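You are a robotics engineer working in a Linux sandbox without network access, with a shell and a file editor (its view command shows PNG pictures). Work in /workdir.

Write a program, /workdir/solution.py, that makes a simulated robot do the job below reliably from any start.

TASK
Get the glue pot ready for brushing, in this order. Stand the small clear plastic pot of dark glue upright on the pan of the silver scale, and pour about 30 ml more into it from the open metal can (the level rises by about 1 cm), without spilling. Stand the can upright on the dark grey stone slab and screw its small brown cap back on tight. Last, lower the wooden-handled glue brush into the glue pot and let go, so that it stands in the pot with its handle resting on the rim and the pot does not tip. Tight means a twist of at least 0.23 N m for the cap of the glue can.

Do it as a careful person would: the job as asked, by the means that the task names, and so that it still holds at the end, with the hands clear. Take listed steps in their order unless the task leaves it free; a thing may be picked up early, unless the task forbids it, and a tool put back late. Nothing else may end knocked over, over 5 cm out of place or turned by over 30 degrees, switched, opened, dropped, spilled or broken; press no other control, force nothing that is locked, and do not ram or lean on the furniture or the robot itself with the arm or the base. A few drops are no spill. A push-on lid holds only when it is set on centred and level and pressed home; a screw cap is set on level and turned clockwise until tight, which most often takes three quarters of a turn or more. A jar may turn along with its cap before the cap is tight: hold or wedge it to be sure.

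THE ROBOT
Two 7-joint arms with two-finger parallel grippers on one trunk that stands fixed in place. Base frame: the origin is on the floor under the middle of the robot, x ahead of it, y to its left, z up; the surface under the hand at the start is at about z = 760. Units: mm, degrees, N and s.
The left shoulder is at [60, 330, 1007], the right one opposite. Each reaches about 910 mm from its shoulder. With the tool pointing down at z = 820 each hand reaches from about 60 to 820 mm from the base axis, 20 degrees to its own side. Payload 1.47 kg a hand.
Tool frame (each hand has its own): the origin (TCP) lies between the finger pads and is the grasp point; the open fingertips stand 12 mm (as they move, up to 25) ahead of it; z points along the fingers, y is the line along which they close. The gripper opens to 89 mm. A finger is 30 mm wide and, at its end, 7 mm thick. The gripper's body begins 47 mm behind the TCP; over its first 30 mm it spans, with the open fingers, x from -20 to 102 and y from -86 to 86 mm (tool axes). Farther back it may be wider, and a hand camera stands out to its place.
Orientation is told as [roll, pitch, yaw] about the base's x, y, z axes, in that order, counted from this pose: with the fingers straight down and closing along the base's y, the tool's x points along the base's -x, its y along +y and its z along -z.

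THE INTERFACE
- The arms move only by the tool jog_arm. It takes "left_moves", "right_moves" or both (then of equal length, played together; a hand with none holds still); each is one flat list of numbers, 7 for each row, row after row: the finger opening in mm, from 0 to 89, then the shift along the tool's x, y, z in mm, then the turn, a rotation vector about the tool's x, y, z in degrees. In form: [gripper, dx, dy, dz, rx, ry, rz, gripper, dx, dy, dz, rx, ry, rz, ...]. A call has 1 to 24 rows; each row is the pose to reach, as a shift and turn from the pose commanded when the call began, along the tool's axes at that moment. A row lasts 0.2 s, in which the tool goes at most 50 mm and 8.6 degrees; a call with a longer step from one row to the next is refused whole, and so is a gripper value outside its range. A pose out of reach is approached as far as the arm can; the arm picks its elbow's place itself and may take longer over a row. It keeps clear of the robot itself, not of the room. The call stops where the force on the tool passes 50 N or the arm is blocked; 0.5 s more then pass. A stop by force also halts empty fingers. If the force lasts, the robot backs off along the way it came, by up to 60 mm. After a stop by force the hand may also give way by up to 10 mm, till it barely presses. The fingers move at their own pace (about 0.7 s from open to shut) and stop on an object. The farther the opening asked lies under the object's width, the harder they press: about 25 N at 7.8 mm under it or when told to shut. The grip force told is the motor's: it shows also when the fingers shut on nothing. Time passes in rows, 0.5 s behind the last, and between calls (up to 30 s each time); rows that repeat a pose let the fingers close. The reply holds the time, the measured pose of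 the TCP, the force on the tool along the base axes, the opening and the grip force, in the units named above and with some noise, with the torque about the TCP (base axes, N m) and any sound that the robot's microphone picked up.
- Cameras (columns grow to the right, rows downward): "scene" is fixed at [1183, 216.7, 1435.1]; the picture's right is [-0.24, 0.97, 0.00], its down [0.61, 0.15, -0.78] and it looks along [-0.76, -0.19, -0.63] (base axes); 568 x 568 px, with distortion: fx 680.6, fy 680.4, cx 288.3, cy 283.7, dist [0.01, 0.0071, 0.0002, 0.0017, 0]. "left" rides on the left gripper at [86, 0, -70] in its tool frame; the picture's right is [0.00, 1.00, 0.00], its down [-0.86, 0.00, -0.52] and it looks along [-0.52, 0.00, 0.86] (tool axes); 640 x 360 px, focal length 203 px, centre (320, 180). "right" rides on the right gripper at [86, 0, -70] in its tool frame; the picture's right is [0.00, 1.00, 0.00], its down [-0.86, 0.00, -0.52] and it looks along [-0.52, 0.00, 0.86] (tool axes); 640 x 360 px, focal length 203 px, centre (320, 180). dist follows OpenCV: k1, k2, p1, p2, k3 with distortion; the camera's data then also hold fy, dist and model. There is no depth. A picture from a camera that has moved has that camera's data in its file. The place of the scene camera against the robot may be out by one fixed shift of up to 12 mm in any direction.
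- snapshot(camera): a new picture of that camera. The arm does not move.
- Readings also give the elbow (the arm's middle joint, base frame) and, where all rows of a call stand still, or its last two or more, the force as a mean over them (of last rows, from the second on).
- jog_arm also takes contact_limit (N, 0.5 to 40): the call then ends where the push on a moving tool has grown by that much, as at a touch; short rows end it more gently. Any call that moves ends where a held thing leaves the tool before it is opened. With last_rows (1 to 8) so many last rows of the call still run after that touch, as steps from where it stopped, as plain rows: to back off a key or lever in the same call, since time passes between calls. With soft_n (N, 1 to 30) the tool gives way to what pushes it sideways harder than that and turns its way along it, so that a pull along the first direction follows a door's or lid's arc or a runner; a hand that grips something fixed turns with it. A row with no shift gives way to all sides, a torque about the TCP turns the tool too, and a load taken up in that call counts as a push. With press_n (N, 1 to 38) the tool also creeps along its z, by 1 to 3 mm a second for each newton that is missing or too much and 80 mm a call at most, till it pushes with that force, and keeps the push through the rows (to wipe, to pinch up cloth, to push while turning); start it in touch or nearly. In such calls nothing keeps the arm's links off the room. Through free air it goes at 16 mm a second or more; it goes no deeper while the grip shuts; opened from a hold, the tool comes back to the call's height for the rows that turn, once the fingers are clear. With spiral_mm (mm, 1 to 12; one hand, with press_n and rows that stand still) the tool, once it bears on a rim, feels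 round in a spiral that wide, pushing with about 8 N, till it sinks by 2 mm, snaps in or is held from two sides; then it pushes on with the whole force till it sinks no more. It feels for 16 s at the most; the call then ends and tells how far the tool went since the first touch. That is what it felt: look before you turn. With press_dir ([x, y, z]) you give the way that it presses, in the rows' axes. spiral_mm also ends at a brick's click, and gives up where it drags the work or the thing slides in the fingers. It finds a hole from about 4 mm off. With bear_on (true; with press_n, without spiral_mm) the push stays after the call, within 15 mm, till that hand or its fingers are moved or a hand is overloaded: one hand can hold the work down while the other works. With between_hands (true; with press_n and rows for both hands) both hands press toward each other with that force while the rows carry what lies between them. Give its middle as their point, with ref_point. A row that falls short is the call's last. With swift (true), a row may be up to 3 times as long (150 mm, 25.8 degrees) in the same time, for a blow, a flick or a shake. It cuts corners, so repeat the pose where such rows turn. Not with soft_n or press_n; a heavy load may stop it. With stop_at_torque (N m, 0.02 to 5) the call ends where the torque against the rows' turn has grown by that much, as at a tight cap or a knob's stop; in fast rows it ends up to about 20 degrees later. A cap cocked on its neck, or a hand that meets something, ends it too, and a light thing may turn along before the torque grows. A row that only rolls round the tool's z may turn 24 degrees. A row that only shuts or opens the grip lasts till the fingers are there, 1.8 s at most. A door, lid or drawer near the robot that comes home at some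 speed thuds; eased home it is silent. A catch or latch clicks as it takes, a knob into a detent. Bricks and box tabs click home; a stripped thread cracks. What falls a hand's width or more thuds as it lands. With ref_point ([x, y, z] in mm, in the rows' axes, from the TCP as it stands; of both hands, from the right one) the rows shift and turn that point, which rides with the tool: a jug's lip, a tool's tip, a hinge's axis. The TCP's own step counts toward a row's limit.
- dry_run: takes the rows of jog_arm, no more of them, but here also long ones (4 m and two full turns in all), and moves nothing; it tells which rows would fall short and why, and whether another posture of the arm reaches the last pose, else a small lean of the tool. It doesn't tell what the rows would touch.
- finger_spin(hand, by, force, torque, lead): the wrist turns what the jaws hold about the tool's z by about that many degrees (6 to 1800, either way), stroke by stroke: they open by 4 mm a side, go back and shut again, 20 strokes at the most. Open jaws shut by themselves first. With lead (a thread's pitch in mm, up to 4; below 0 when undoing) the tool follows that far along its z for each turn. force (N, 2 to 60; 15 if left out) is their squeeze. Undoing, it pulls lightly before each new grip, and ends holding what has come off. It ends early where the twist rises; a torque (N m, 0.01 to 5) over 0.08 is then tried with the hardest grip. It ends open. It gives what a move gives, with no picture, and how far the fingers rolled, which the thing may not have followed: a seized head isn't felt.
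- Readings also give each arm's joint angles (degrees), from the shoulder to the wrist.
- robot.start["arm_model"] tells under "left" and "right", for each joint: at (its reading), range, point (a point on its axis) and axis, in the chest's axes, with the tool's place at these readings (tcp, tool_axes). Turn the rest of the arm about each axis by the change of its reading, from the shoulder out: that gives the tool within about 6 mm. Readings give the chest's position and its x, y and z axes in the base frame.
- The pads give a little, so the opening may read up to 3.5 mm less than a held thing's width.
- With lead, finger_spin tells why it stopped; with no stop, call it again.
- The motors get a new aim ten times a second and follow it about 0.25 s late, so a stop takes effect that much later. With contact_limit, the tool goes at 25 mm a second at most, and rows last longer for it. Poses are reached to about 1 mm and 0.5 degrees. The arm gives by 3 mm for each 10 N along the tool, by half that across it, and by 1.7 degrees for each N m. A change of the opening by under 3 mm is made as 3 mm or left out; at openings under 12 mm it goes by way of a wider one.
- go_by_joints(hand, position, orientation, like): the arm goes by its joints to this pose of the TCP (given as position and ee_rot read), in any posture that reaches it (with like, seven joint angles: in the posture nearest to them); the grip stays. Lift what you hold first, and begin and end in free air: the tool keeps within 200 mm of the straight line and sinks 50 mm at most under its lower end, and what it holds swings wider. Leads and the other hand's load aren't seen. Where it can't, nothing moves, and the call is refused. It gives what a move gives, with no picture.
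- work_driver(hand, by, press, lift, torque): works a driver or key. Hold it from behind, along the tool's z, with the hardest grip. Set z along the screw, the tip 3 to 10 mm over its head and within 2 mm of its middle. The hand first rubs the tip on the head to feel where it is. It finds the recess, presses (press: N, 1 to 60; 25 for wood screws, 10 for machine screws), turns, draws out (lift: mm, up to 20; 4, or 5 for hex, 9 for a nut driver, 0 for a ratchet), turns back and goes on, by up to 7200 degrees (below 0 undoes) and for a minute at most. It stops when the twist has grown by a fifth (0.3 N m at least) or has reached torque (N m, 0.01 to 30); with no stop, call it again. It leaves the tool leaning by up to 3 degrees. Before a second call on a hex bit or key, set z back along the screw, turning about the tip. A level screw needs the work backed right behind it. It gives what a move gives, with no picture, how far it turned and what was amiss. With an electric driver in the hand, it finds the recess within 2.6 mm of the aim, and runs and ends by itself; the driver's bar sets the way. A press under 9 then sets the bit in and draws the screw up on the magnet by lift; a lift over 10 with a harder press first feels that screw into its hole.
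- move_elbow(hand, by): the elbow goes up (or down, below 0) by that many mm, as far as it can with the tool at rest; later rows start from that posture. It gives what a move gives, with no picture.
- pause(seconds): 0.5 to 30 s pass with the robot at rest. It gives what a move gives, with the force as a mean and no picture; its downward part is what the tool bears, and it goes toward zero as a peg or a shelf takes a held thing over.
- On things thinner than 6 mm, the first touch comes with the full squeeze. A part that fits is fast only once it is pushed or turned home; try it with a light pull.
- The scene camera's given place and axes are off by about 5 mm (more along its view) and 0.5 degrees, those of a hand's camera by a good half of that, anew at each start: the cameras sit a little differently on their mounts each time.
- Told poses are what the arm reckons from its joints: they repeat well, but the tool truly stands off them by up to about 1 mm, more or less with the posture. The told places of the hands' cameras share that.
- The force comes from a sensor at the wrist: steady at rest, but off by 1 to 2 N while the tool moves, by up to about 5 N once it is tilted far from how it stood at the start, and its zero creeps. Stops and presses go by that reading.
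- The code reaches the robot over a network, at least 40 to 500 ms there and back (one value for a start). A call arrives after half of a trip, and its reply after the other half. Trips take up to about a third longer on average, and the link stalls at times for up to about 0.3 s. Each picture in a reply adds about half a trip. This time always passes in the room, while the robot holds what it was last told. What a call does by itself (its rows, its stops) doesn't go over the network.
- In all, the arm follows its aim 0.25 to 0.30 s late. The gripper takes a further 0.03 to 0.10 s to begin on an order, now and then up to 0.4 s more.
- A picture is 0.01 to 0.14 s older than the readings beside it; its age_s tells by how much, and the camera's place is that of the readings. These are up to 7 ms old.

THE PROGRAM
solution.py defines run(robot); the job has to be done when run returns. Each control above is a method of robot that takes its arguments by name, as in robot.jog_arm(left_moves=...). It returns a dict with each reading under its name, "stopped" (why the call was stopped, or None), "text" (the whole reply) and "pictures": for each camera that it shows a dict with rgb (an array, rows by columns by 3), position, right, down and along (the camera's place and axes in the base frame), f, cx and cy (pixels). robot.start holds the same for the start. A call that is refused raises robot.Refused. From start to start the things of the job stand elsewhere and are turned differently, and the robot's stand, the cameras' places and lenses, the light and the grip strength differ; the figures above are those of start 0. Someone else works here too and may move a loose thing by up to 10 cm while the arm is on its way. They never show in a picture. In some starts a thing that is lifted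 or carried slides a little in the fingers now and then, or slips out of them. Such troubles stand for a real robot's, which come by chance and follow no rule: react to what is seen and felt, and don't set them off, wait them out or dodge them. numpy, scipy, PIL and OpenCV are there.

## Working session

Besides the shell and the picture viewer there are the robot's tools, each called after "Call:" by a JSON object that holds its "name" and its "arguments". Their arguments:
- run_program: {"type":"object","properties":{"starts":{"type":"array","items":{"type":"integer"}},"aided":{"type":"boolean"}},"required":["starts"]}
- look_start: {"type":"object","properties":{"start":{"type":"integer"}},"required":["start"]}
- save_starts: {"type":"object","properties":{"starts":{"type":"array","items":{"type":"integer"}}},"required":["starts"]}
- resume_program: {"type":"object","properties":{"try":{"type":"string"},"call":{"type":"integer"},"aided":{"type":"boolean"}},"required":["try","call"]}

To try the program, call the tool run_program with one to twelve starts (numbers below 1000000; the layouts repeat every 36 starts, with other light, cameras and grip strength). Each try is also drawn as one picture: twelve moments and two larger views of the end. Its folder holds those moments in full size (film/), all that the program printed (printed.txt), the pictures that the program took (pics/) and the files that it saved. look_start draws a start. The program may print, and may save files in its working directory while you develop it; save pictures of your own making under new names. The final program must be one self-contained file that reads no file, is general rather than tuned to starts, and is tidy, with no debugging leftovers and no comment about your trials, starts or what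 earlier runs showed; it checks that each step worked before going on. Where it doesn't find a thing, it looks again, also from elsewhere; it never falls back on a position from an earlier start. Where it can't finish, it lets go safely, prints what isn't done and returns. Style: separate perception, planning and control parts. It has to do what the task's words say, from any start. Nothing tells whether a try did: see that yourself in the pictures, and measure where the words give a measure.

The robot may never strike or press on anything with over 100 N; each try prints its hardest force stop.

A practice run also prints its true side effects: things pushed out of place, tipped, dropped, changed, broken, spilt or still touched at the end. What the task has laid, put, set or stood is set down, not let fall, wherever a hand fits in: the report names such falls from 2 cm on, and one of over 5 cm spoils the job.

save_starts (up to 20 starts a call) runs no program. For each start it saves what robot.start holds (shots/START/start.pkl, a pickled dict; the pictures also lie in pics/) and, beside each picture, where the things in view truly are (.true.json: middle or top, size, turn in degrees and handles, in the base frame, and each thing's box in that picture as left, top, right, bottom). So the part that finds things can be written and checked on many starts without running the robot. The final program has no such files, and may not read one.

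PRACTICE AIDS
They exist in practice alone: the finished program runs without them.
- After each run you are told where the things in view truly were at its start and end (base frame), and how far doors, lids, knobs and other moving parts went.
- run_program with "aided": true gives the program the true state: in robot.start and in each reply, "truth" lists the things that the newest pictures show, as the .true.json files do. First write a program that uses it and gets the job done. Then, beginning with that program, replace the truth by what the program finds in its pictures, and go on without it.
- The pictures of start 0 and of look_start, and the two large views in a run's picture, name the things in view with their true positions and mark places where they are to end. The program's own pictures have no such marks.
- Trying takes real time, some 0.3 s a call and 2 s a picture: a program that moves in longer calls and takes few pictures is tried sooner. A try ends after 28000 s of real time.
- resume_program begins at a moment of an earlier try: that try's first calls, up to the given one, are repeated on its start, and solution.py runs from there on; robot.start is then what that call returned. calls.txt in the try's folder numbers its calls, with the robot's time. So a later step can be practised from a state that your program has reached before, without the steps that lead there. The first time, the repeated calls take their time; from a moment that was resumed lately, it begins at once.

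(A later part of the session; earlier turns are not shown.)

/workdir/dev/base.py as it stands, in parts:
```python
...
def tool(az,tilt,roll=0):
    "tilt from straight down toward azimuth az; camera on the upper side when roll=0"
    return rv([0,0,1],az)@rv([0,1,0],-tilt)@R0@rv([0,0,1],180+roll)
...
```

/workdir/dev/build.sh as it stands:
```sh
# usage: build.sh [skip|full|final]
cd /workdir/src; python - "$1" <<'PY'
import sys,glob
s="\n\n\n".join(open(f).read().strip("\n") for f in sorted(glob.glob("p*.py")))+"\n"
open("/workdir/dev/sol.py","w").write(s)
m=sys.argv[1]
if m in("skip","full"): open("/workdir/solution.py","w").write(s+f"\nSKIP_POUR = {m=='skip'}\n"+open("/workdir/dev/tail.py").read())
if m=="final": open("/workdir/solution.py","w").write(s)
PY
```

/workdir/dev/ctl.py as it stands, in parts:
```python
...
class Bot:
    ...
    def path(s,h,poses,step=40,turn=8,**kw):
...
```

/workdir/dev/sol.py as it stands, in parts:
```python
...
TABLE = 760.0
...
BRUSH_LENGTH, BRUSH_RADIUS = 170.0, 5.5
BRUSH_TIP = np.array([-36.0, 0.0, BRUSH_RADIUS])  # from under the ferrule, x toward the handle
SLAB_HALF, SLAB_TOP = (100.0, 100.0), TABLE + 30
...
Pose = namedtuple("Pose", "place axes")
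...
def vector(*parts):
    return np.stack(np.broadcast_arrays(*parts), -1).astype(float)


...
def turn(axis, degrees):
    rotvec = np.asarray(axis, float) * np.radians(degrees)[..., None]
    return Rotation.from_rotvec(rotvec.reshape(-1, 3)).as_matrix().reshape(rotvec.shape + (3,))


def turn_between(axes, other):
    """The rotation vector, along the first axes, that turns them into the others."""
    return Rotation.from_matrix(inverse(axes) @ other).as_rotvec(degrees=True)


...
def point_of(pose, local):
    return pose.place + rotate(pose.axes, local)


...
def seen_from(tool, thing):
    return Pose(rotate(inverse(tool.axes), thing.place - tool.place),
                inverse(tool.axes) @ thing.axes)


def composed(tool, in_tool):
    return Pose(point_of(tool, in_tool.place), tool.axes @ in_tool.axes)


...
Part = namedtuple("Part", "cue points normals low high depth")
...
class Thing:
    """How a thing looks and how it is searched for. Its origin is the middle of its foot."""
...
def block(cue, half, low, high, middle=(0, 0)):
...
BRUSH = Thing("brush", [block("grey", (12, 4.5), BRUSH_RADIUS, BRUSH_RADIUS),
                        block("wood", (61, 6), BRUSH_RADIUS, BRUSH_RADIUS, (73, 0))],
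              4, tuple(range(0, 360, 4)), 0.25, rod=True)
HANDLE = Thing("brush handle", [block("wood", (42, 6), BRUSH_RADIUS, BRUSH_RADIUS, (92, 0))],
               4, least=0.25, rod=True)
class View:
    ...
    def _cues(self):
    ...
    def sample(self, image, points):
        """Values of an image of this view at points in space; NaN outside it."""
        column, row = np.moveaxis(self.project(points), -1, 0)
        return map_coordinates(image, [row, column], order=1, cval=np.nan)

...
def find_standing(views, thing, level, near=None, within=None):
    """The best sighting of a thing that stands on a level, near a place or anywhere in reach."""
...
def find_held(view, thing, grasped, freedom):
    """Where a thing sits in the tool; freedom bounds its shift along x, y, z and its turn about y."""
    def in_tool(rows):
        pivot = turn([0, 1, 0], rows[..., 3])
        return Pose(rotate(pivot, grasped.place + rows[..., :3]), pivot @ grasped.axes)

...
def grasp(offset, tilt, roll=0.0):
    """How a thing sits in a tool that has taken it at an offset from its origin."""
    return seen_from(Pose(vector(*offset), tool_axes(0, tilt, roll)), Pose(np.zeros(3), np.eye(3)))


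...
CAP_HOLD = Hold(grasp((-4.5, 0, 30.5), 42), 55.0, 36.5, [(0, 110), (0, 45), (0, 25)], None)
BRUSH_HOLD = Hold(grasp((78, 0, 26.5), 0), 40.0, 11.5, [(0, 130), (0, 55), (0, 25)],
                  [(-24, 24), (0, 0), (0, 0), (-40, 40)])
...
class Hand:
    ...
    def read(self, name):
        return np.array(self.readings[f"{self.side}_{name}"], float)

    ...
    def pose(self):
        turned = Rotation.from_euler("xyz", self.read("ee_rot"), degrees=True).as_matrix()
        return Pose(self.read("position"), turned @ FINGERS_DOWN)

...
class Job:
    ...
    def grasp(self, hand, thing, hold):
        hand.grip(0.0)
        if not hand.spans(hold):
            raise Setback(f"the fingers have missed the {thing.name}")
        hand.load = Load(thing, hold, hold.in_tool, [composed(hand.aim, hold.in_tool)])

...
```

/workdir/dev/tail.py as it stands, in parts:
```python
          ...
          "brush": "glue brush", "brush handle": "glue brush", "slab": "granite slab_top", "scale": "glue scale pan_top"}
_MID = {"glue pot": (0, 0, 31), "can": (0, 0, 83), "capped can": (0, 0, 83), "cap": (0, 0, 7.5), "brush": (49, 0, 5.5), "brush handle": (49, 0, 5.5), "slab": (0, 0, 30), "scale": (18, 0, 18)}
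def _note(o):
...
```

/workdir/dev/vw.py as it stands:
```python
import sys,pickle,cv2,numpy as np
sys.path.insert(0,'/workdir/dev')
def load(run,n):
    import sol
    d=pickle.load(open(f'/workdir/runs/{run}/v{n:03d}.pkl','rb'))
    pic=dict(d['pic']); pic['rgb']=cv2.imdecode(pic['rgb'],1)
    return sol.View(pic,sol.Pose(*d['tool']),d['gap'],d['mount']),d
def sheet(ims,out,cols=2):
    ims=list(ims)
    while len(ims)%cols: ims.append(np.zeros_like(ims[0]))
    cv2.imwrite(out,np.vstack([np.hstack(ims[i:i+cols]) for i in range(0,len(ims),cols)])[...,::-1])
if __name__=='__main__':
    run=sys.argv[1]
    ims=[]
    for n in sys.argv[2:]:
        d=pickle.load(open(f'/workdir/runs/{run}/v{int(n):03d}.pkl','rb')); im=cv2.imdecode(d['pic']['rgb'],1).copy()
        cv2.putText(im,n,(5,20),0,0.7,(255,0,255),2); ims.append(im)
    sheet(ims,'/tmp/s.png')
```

View /tmp/s.png

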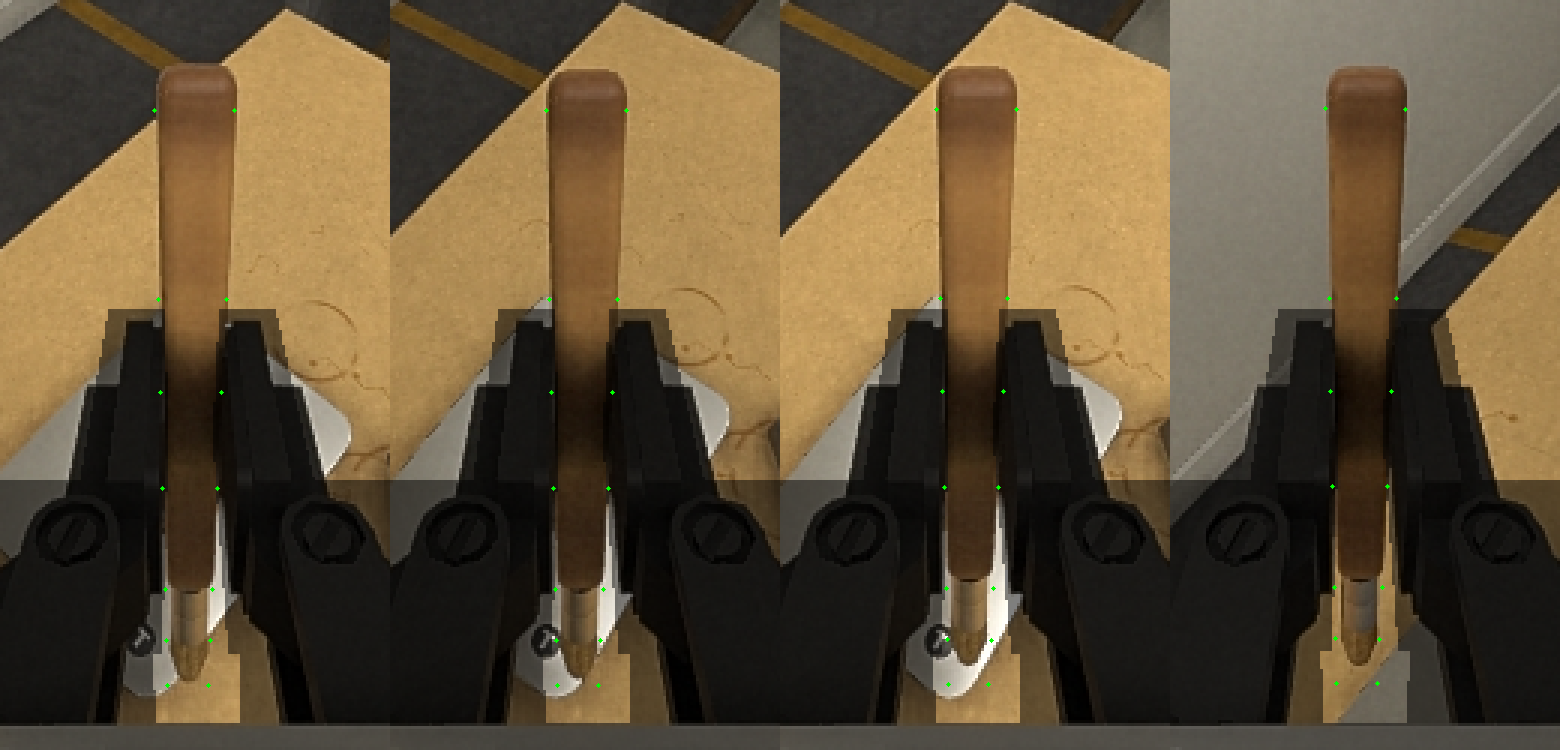

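```bash
cd /workdir; python - <<'E'
import re
p='src/p0_head.py'; s=open(p).read()
s=s.replace("np.array([-36.0, 0.0, BRUSH_RADIUS])","np.array([-31.0, 0.0, BRUSH_RADIUS])"); open(p,'w').write(s)
p='src/p1_perception.py'; s=open(p).read()
s=s.replace('block("wood", (61, 6), BRUSH_RADIUS, BRUSH_RADIUS, (73, 0))','block("wood", (63.5, 6), BRUSH_RADIUS, BRUSH_RADIUS, (75.5, 0))')
s=s.replace('block("wood", (42, 6), BRUSH_RADIUS, BRUSH_RADIUS, (92, 0))','block("wood", (28, 6), BRUSH_RADIUS, BRUSH_RADIUS, (111, 0))')
open(p,'w').write(s)
p='src/p2_planning.py'; s=open(p).read()
s=s.replace("grasp((78, 0, 26.5), 0)","grasp((78, 0, 26.5), 0)"); open(p,'w').write(s)
p='dev/tail.py'; s=open(p).read()
s=s.replace("(49, 0, 5.5)","(54, 0, 5.5)"); open(p,'w').write(s)
E
sh dev/build.sh skip; cat > dev/tb.py <<'E'
import sys; sys.path.insert(0,'/workdir/dev')
import numpy as np; np.set_printoptions(precision=1,suppress=True,linewidth=200)
from vw import *
from sol import *
for n in (273,322,349,353):
    v,d=load('015_start0',n); t=d['truth']['glue brush']
    tr=seen_from(v.tool,Pose(np.array(t['centre'],float),np.eye(3))).place
    print(n,'true mid in tool',tr,'nominal',point_of(BRUSH_HOLD.in_tool,[54,0,5.5]))
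    g=BRUSH_HOLD.in_tool
    for pv in (0,-20,20,-10,10):
        R=turn([0,1,0],pv); c=np.array([0,0,21.]); gg=Pose(c+R@(g.place-c),R@g.axes)
        r=find_held(v,HANDLE,gg,BRUSH_HOLD.freedom)
        print('   ',pv,point_of(r.pose,[54,0,5.5]),turn_between(BRUSH_HOLD.in_tool.axes,r.pose.axes),round(r.score,2))
for n in (264,266,291,293,313,315,340,342):
    v,d=load('015_start0',n); t=np.array(d['truth']['glue brush']['centre'],float)
    r=find_standing([v],BRUSH,TABLE,t-[54,0,0],48); print(n,point_of(r.pose,[54,0,5.5])-t,r.score)
import glob
print(sorted(glob.glob('/workdir/runs/015_start0/v3[56]*')))
E
python dev/tb.py; tail -12 runs/015_start0/printed.txt | cut -c1-200
```

```text
273 true mid in tool [-21.4  -0.4  20.5] nominal [-24.  -0.  21.]
    0 [-22.4  -0.   18.7] [-0.  6.  0.] 0.64
    -20 [-22.7  -0.   17.3] [-0.   9.3 -0. ] 0.64
    20 [-19.8  -0.   25.3] [ 0.  -6.6  0. ] 0.59
    -10 [-22.7  -0.   18.2] [-0.   6.5  0. ] 0.66
    10 [-19.4  -0.   24.2] [ 0.  -7.1 -0. ] 0.62
322 true mid in tool [-23.   -1.5  21.1] nominal [-24.  -0.  21.]
    0 [-24.2  -0.   18.9] [-0.   5.2  0. ] 0.7
    -20 [-24.3  -0.   15.6] [-0.  13.5  0. ] 0.7
    20 [-22.2  -0.   23.9] [ 0.  -3.5 -0. ] 0.65
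    -10 [-24.4  -0.   18.2] [-0.   6.8  0. ] 0.7
    10 [-22.8  -0.   21.8] [ 0.  -0.9 -0. ] 0.67
349 true mid in tool [-22.4  -2.4  22. ] nominal [-24.  -0.  21.]
    0 [-23.9  -0.   17.3] [-0.   9.6  0. ] 0.69
    -20 [-24.   -0.   15.9] [-0.  12.9  0. ] 0.7
    20 [-20.3  -0.   25.4] [ 0.  -7.6 -0. ] 0.66
    -10 [-23.9  -0.   17. ] [-0.   9.7  0. ] 0.71
    10 [-22.5  -0.   22.2] [ 0.  -1.9  0. ] 0.67
353 true mid in tool [-22.3  -1.5  24. ] nominal [-24.  -0.  21.]
    0 [-23.4  -0.   20.9] [-0.   0.2  0. ] 0.8
    -20 [-24.3  -0.   16.6] [-0.  11.4  0. ] 0.78
    20 [-16.8  -0.   28. ] [  0.  -15.4  -0. ] 0.8
    -10 [-24.2  -0.   17.1] [-0.   9.4  0. ] 0.8
    10 [-20.6  -0.   24.5] [ 0.  -8.1  0. ] 0.79
264 [-0.3 -0.6  0.5] 0.49719225764274594
266 [-1.   0.1  0.5] 0.5156544327735901
291 [ 0.7 -0.1  0.5] 0.49569543004035954
293 [-0.2  0.4  0.5] 0.5324415147304535
313 [-0.  -0.1  0.5] 0.5028217434883118
315 [ 0.1 -1.3  0.5] 0.5093286395072937
340 [ 0.4 -0.4  0.5] 0.5111351490020752
342 [-0.2 -0.8  0.5] 0.4915331840515137
['/workdir/runs/015_start0/v350.pkl', '/workdir/runs/015_start0/v351.pkl', '/workdir/runs/015_start0/v353.pkl', '/workdir/runs/015_start0/v360.pkl', '/workdir/runs/015_start0/v361.pkl', '/workdir/runs/015_start0/v364.pkl', '/workdir/runs/015_start0/v365.pkl']
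   route enter room 47 q[-44 -34  23 117  16  91 132]
  363 t656 go_ r [ 389.8 -370.7 1140.3] q[-44 -33  23 116  16  91 132] F[ 0.2 -0.4  0.5] Tz -0.02,0.01 gap 88.8/0.0   
   v365 n4 L760 wNone scale at [619.5 269.4 778. ] err [ 1.5 -0.6  0. ] true tilt None yaw -90.0 az -1 score 0.97
   v365 n4 L760 wNone slab at [711.6  20.6 790. ] err [ 0.6 -0.4  1. ] true tilt None yaw 45.0 az 45 score 0.75
   v365 n4 L760 wNone glue pot at [618.7 254.4 791. ] err [ 11.7  -4.6 -18. ] true tilt 0 yaw -173.0 az 0 score 0.58
   v365 n4 L778 w120 glue pot at [608.3 258.8 809. ] err [ 1.3 -0.2  0. ] true tilt 0 yaw -173.0 az 0 score 0.71
   v365 n4 L790 w120 glue pot at [747.2  -6.  821. ] err [ 140.2 -265.    12. ] true tilt 0 yaw -173.0 az 0 score 0.22
   v365 n4 L790 w40 capped can at [708.   19.5 873. ] err [-2.   0.5  0. ] true tilt 0 yaw -103.0 az 0 score 0.80
   v365 LEAN brush handle at [637.4 265.  848.2] err [ 3.4 -1.   0.2] true tilt 139 yaw 128.0 score 0.64
STEP None real 1335
Done: the pot has had 31 g of glue.
real 1335
```

```bash
cd /workdir; cat > dev/tb2.py <<'E'
import sys; sys.path.insert(0,'/workdir/dev')
import numpy as np; np.set_printoptions(precision=1,suppress=True,linewidth=250)
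from vw import *
from sol import *
for n in (273,322,349,353):
    v,d=load('015_start0',n); P=composed(v.tool,BRUSH_HOLD.in_tool)
    xs=np.arange(-45,50,3.); pts=point_of(P,vector(xs,0,5.5)); cu=v._cues()
    print(n,xs.astype(int))
    for k in('brown','wood','dim','grey'): print('  ',k.ljust(6),(9.9*v.sample(cu[k],pts)).astype(int))
    print('   mask  ',np.isnan(v.sample(v.cues['wood'],pts)).astype(int))
    print('   G',v.sample(v.rgb[...,1],pts).astype(int))
E
python dev/tb2.py
```

```text
273 [-45 -42 -39 -36 -33 -30 -27 -24 -21 -18 -15 -12  -9  -6  -3   0   3   6   9  12  15  18  21  24  27  30  33  36  39  42  45  48]
   brown  [0 0 0 0 0 0 0 0 0 0 0 0 0 0 0 0 0 0 0 4 4 4 5 3 4 9 6 5 7 5 4 1]
   wood   [1 2 2 2 7 7 7 6 7 7 8 8 7 5 5 7 7 6 5 9 9 9 9 9 9 9 9 9 9 9 9 9]
   dim    [0 0 0 0 7 6 7 7 9 8 8 7 6 6 6 7 6 6 6 9 9 9 9 9 9 9 9 9 9 9 9 9]
   grey   [0 0 0 0 0 0 0 0 0 0 0 0 0 2 3 1 1 1 3 0 0 0 0 0 0 0 0 0 0 0 0 0]
   mask   [0 0 0 0 0 0 0 0 0 0 0 0 0 0 0 0 0 0 0 0 0 0 0 0 0 0 0 0 0 0 0 0]
   G [132 124 127 126  81  82  79  77  69  75  73  76  82  85  85  79  81  84  81  60  52  48  44  44  42  40  43  42  43  43  43  46]
322 [-45 -42 -39 -36 -33 -30 -27 -24 -21 -18 -15 -12  -9  -6  -3   0   3   6   9  12  15  18  21  24  27  30  33  36  39  42  45  48]
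   brown  [0 0 0 0 0 0 0 0 0 0 0 0 1 0 0 1 0 0 1 5 4 5 3 6 4 7 9 8 4 4 1 0]
   wood   [3 3 3 0 0 9 9 8 9 9 9 9 9 8 7 9 8 9 5 9 9 9 9 9 9 9 9 9 9 9 9 9]
   dim    [0 1 1 0 0 9 8 8 9 9 8 9 8 7 7 9 8 8 6 9 9 9 9 9 9 9 9 9 9 9 9 9]
   grey   [0 0 2 9 9 0 0 0 0 0 0 0 0 0 0 0 0 0 3 0 0 0 0 0 0 0 0 0 0 0 0 0]
   mask   [0 0 0 0 0 0 0 0 0 0 0 0 0 0 0 0 0 0 0 0 0 0 0 0 0 0 0 0 0 0 0 0]
   G [109 107 105 174 163  66  68  69  63  62  70  65  69  72  72  64  70  69  77  41  53  45  42  41  40  39  36  37  39  38  43  40]
349 [-45 -42 -39 -36 -33 -30 -27 -24 -21 -18 -15 -12  -9  -6  -3   0   3   6   9  12  15  18  21  24  27  30  33  36  39  42  45  48]
   brown  [0 0 0 0 0 0 0 0 0 0 0 0 0 1 1 1 1 0 0 0 0 4 4 6 5 7 8 6 5 8 6 8]
   wood   [4 4 1 0 0 0 0 8 8 8 9 9 9 9 8 8 8 9 8 8 9 9 9 9 9 9 9 9 9 9 9 9]
   dim    [1 2 0 0 0 0 0 8 7 9 9 9 8 7 6 7 6 7 6 6 9 9 9 9 9 9 9 9 9 9 9 9]
   grey   [0 0 6 9 9 9 9 1 0 0 0 0 0 0 0 0 0 0 0 0 0 0 0 0 0 0 0 0 0 0 0 0]
   mask   [0 0 0 0 0 0 0 0 0 0 0 0 0 0 0 0 0 0 0 0 0 0 0 0 0 0 0 0 0 0 0 0]
   G [121 110 174 231 225 221 218  76  81  73  71  69  77  84  86  84  85  81  86  86  35  61  50  48  45  47  44  47  44  45  46  45]
353 [-45 -42 -39 -36 -33 -30 -27 -24 -21 -18 -15 -12  -9  -6  -3   0   3   6   9  12  15  18  21  24  27  30  33  36  39  42  45  48]
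   brown  [0 0 0 0 0 0 0 0 0 0 0 0 1 0 1 1 2 2 3 1 0 5 7 6 8 6 9 8 5 5 4 5]
   wood   [1 2 3 2 2 2 1 8 9 7 8 8 9 6 4 4 5 5 4 4 9 9 9 9 9 9 9 9 9 9 9 9]
   dim    [1 0 0 0 0 0 0 9 8 7 9 8 7 6 5 4 5 6 6 5 9 9 9 9 9 9 9 9 9 9 9 9]
   grey   [5 1 0 0 0 0 0 0 0 0 0 0 0 2 3 3 3 4 5 5 0 0 0 0 0 0 0 0 0 0 0 0]
   mask   [0 0 0 0 0 0 0 0 0 0 0 0 0 0 0 0 0 0 0 0 0 0 0 0 0 0 0 0 0 0 0 0]
   G [105 111 111 110 113 116 125  64  66  70  64  67  72  75  82  85  81  74  76  79  18  54  45  42  40  39  37  35  35  36  36  39]
```

```bash
cd /workdir; cat > dev/tb.py <<'E'
import sys; sys.path.insert(0,'/workdir/dev')
import numpy as np; np.set_printoptions(precision=1,suppress=True,linewidth=200)
from vw import *
from sol import *
COLLAR=Part("brown", vector(12,[-2,0,2]), np.tile([-1.,0],(3,1)),5.5,5.5,12)
HB=Thing('hb',[HANDLE.parts[0],COLLAR],4,least=.12,rod=True)
for n in (273,322,349,353):
    v,d=load('015_start0',n); t=d['truth']['glue brush']
    tr=seen_from(v.tool,Pose(np.array(t['centre'],float),np.eye(3))).place
    print(n,'true mid in tool',tr,'nominal',point_of(BRUSH_HOLD.in_tool,[54,0,5.5]), t['tilt'], np.degrees(np.arccos(-v.tool.axes[2,0])))
    g=BRUSH_HOLD.in_tool
    for pv,sl in ((0,0),(-20,0),(20,0),(-10,15),(10,-15)):
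        R=turn([0,1,0],pv); c=np.array([0,0,21.]); gg=Pose(c+R@(g.place+[sl,0,0]-c),R@g.axes)
        r=find_held(v,HB,gg,BRUSH_HOLD.freedom)
        print('   ',pv,point_of(r.pose,[54,0,5.5]),turn_between(BRUSH_HOLD.in_tool.axes,r.pose.axes),round(r.score,2))
E
python dev/tb.py
```

```text
273 true mid in tool [-21.4  -0.4  20.5] nominal [-24.  -0.  21.] 150 149.90000000000003
    0 [-21.4  -0.   21.1] [ 0.  -0.3  0. ] 0.51
    -20 [-21.3  -0.   21.3] [-0.   0.1  0. ] 0.47
    20 [-22.   -0.   22.7] [-0.   1.5  0. ] 0.47
    -10 [-22.6  -0.   23.1] [-0.   1.5  0. ] 0.49
    10 [-23.   -0.   23.6] [-0.   1.8  0. ] 0.49
322 true mid in tool [-23.   -1.5  21.1] nominal [-24.  -0.  21.] 150 149.9
    0 [-8.2 -0.  19.6] [-0.  13.2  0. ] 0.32
    -20 [-23.6  -0.   21.1] [-0.   2.1  0. ] 0.41
    20 [ 0.1 -0.  29.2] [  0.  -21.9   0. ] 0.42
    -10 [-9.7 -0.  19.2] [-0.  11.2 -0. ] 0.34
    10 [-24.8  -0.   22.7] [-0.   3.3  0. ] 0.41
349 true mid in tool [-22.4  -2.4  22. ] nominal [-24.  -0.  21.] 151 149.9
    0 [-19.2  -0.   20.8] [-0.   0.5  0. ] 0.45
    -20 [-22.9  -0.   22.3] [ 0.  -0.7  0. ] 0.44
    20 [-23.1  -0.   22.8] [ 0.  -0.4 -0. ] 0.44
    -10 [-23.3  -0.   23.6] [-0.   0.6  0. ] 0.45
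    10 [-20.6  -0.   23.7] [-0.   3.3  0. ] 0.41
353 true mid in tool [-22.3  -1.5  24. ] nominal [-24.  -0.  21.] 152 151.50000000000003
    0 [-22.9  -0.   21.6] [ 0.  -1.5  0. ] 0.46
    -20 [-22.8  -0.   22.2] [ 0.  -0.6  0. ] 0.42
    20 [-20.7  -0.   23.1] [-0.   2.3  0. ] 0.41
    -10 [-23.5  -0.   23.6] [-0.   0.6  0. ] 0.44
    10 [-23.7  -0.   23.8] [-0.   0.7  0. ] 0.44
```

```bash
cd /workdir; python - <<'E'
p='dev/tb.py'; s=open(p).read()
s=s.replace("HB=Thing('hb',[HANDLE.parts[0],COLLAR]","END=Part('wood', vector(139,[-2,0,2]), np.tile([1.,0],(3,1)),5.5,5.5,12)\nHB=Thing('hb',[END,COLLAR]")
open(p,'w').write(s)
E
python dev/tb.py
```

```text
273 true mid in tool [-21.4  -0.4  20.5] nominal [-24.  -0.  21.] 150 149.90000000000003
    0 [-21.8  -0.   21.2] [ 0.  -0.5  0. ] 0.6
    -20 [-22.   -0.   21.6] [ 0. -0. -0.] 0.56
    20 [-22.5  -0.   22.7] [-0.  1.  0.] 0.56
    -10 [-22.7  -0.   23.1] [-0.   1.4  0. ] 0.58
    10 [-23.   -0.   23.6] [-0.   1.9  0. ] 0.57
322 true mid in tool [-23.   -1.5  21.1] nominal [-24.  -0.  21.] 150 149.9
    0 [-20.6  -0.   24.2] [ 0.  -8.3  0. ] 0.43
    -20 [-24.2  -0.   21.3] [-0.   1.9  0. ] 0.47
    20 [-24.3  -0.   21.6] [-0.   2.2 -0. ] 0.46
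    -10 [-22.   -0.   26.7] [ 0.  -6.4 -0. ] 0.41
    10 [-24.8  -0.   22.7] [-0.   3.3  0. ] 0.48
349 true mid in tool [-22.4  -2.4  22. ] nominal [-24.  -0.  21.] 151 149.9
    0 [-22.6  -0.   21.6] [ 0.  -1.5  0. ] 0.54
    -20 [-23.   -0.   22.4] [ 0.  -0.7  0. ] 0.5
    20 [-23.2  -0.   22.8] [ 0.  -0.5  0. ] 0.5
    -10 [-23.8  -0.   23.7] [-0.   0.4  0. ] 0.51
    10 [-23.8  -0.   23.8] [-0.   0.5  0. ] 0.51
353 true mid in tool [-22.3  -1.5  24. ] nominal [-24.  -0.  21.] 152 151.50000000000003
    0 [-22.9  -0.   21.6] [ 0.  -1.5  0. ] 0.51
    -20 [-23.4  -0.   22.5] [ 0.  -0.7 -0. ] 0.47
    20 [-23.5  -0.   22.7] [ 0.  -0.6  0. ] 0.47
    -10 [-24.1  -0.   23.8] [-0.   0.4  0. ] 0.49
    10 [-24.1  -0.   23.8] [-0.   0.4  0. ] 0.49
```

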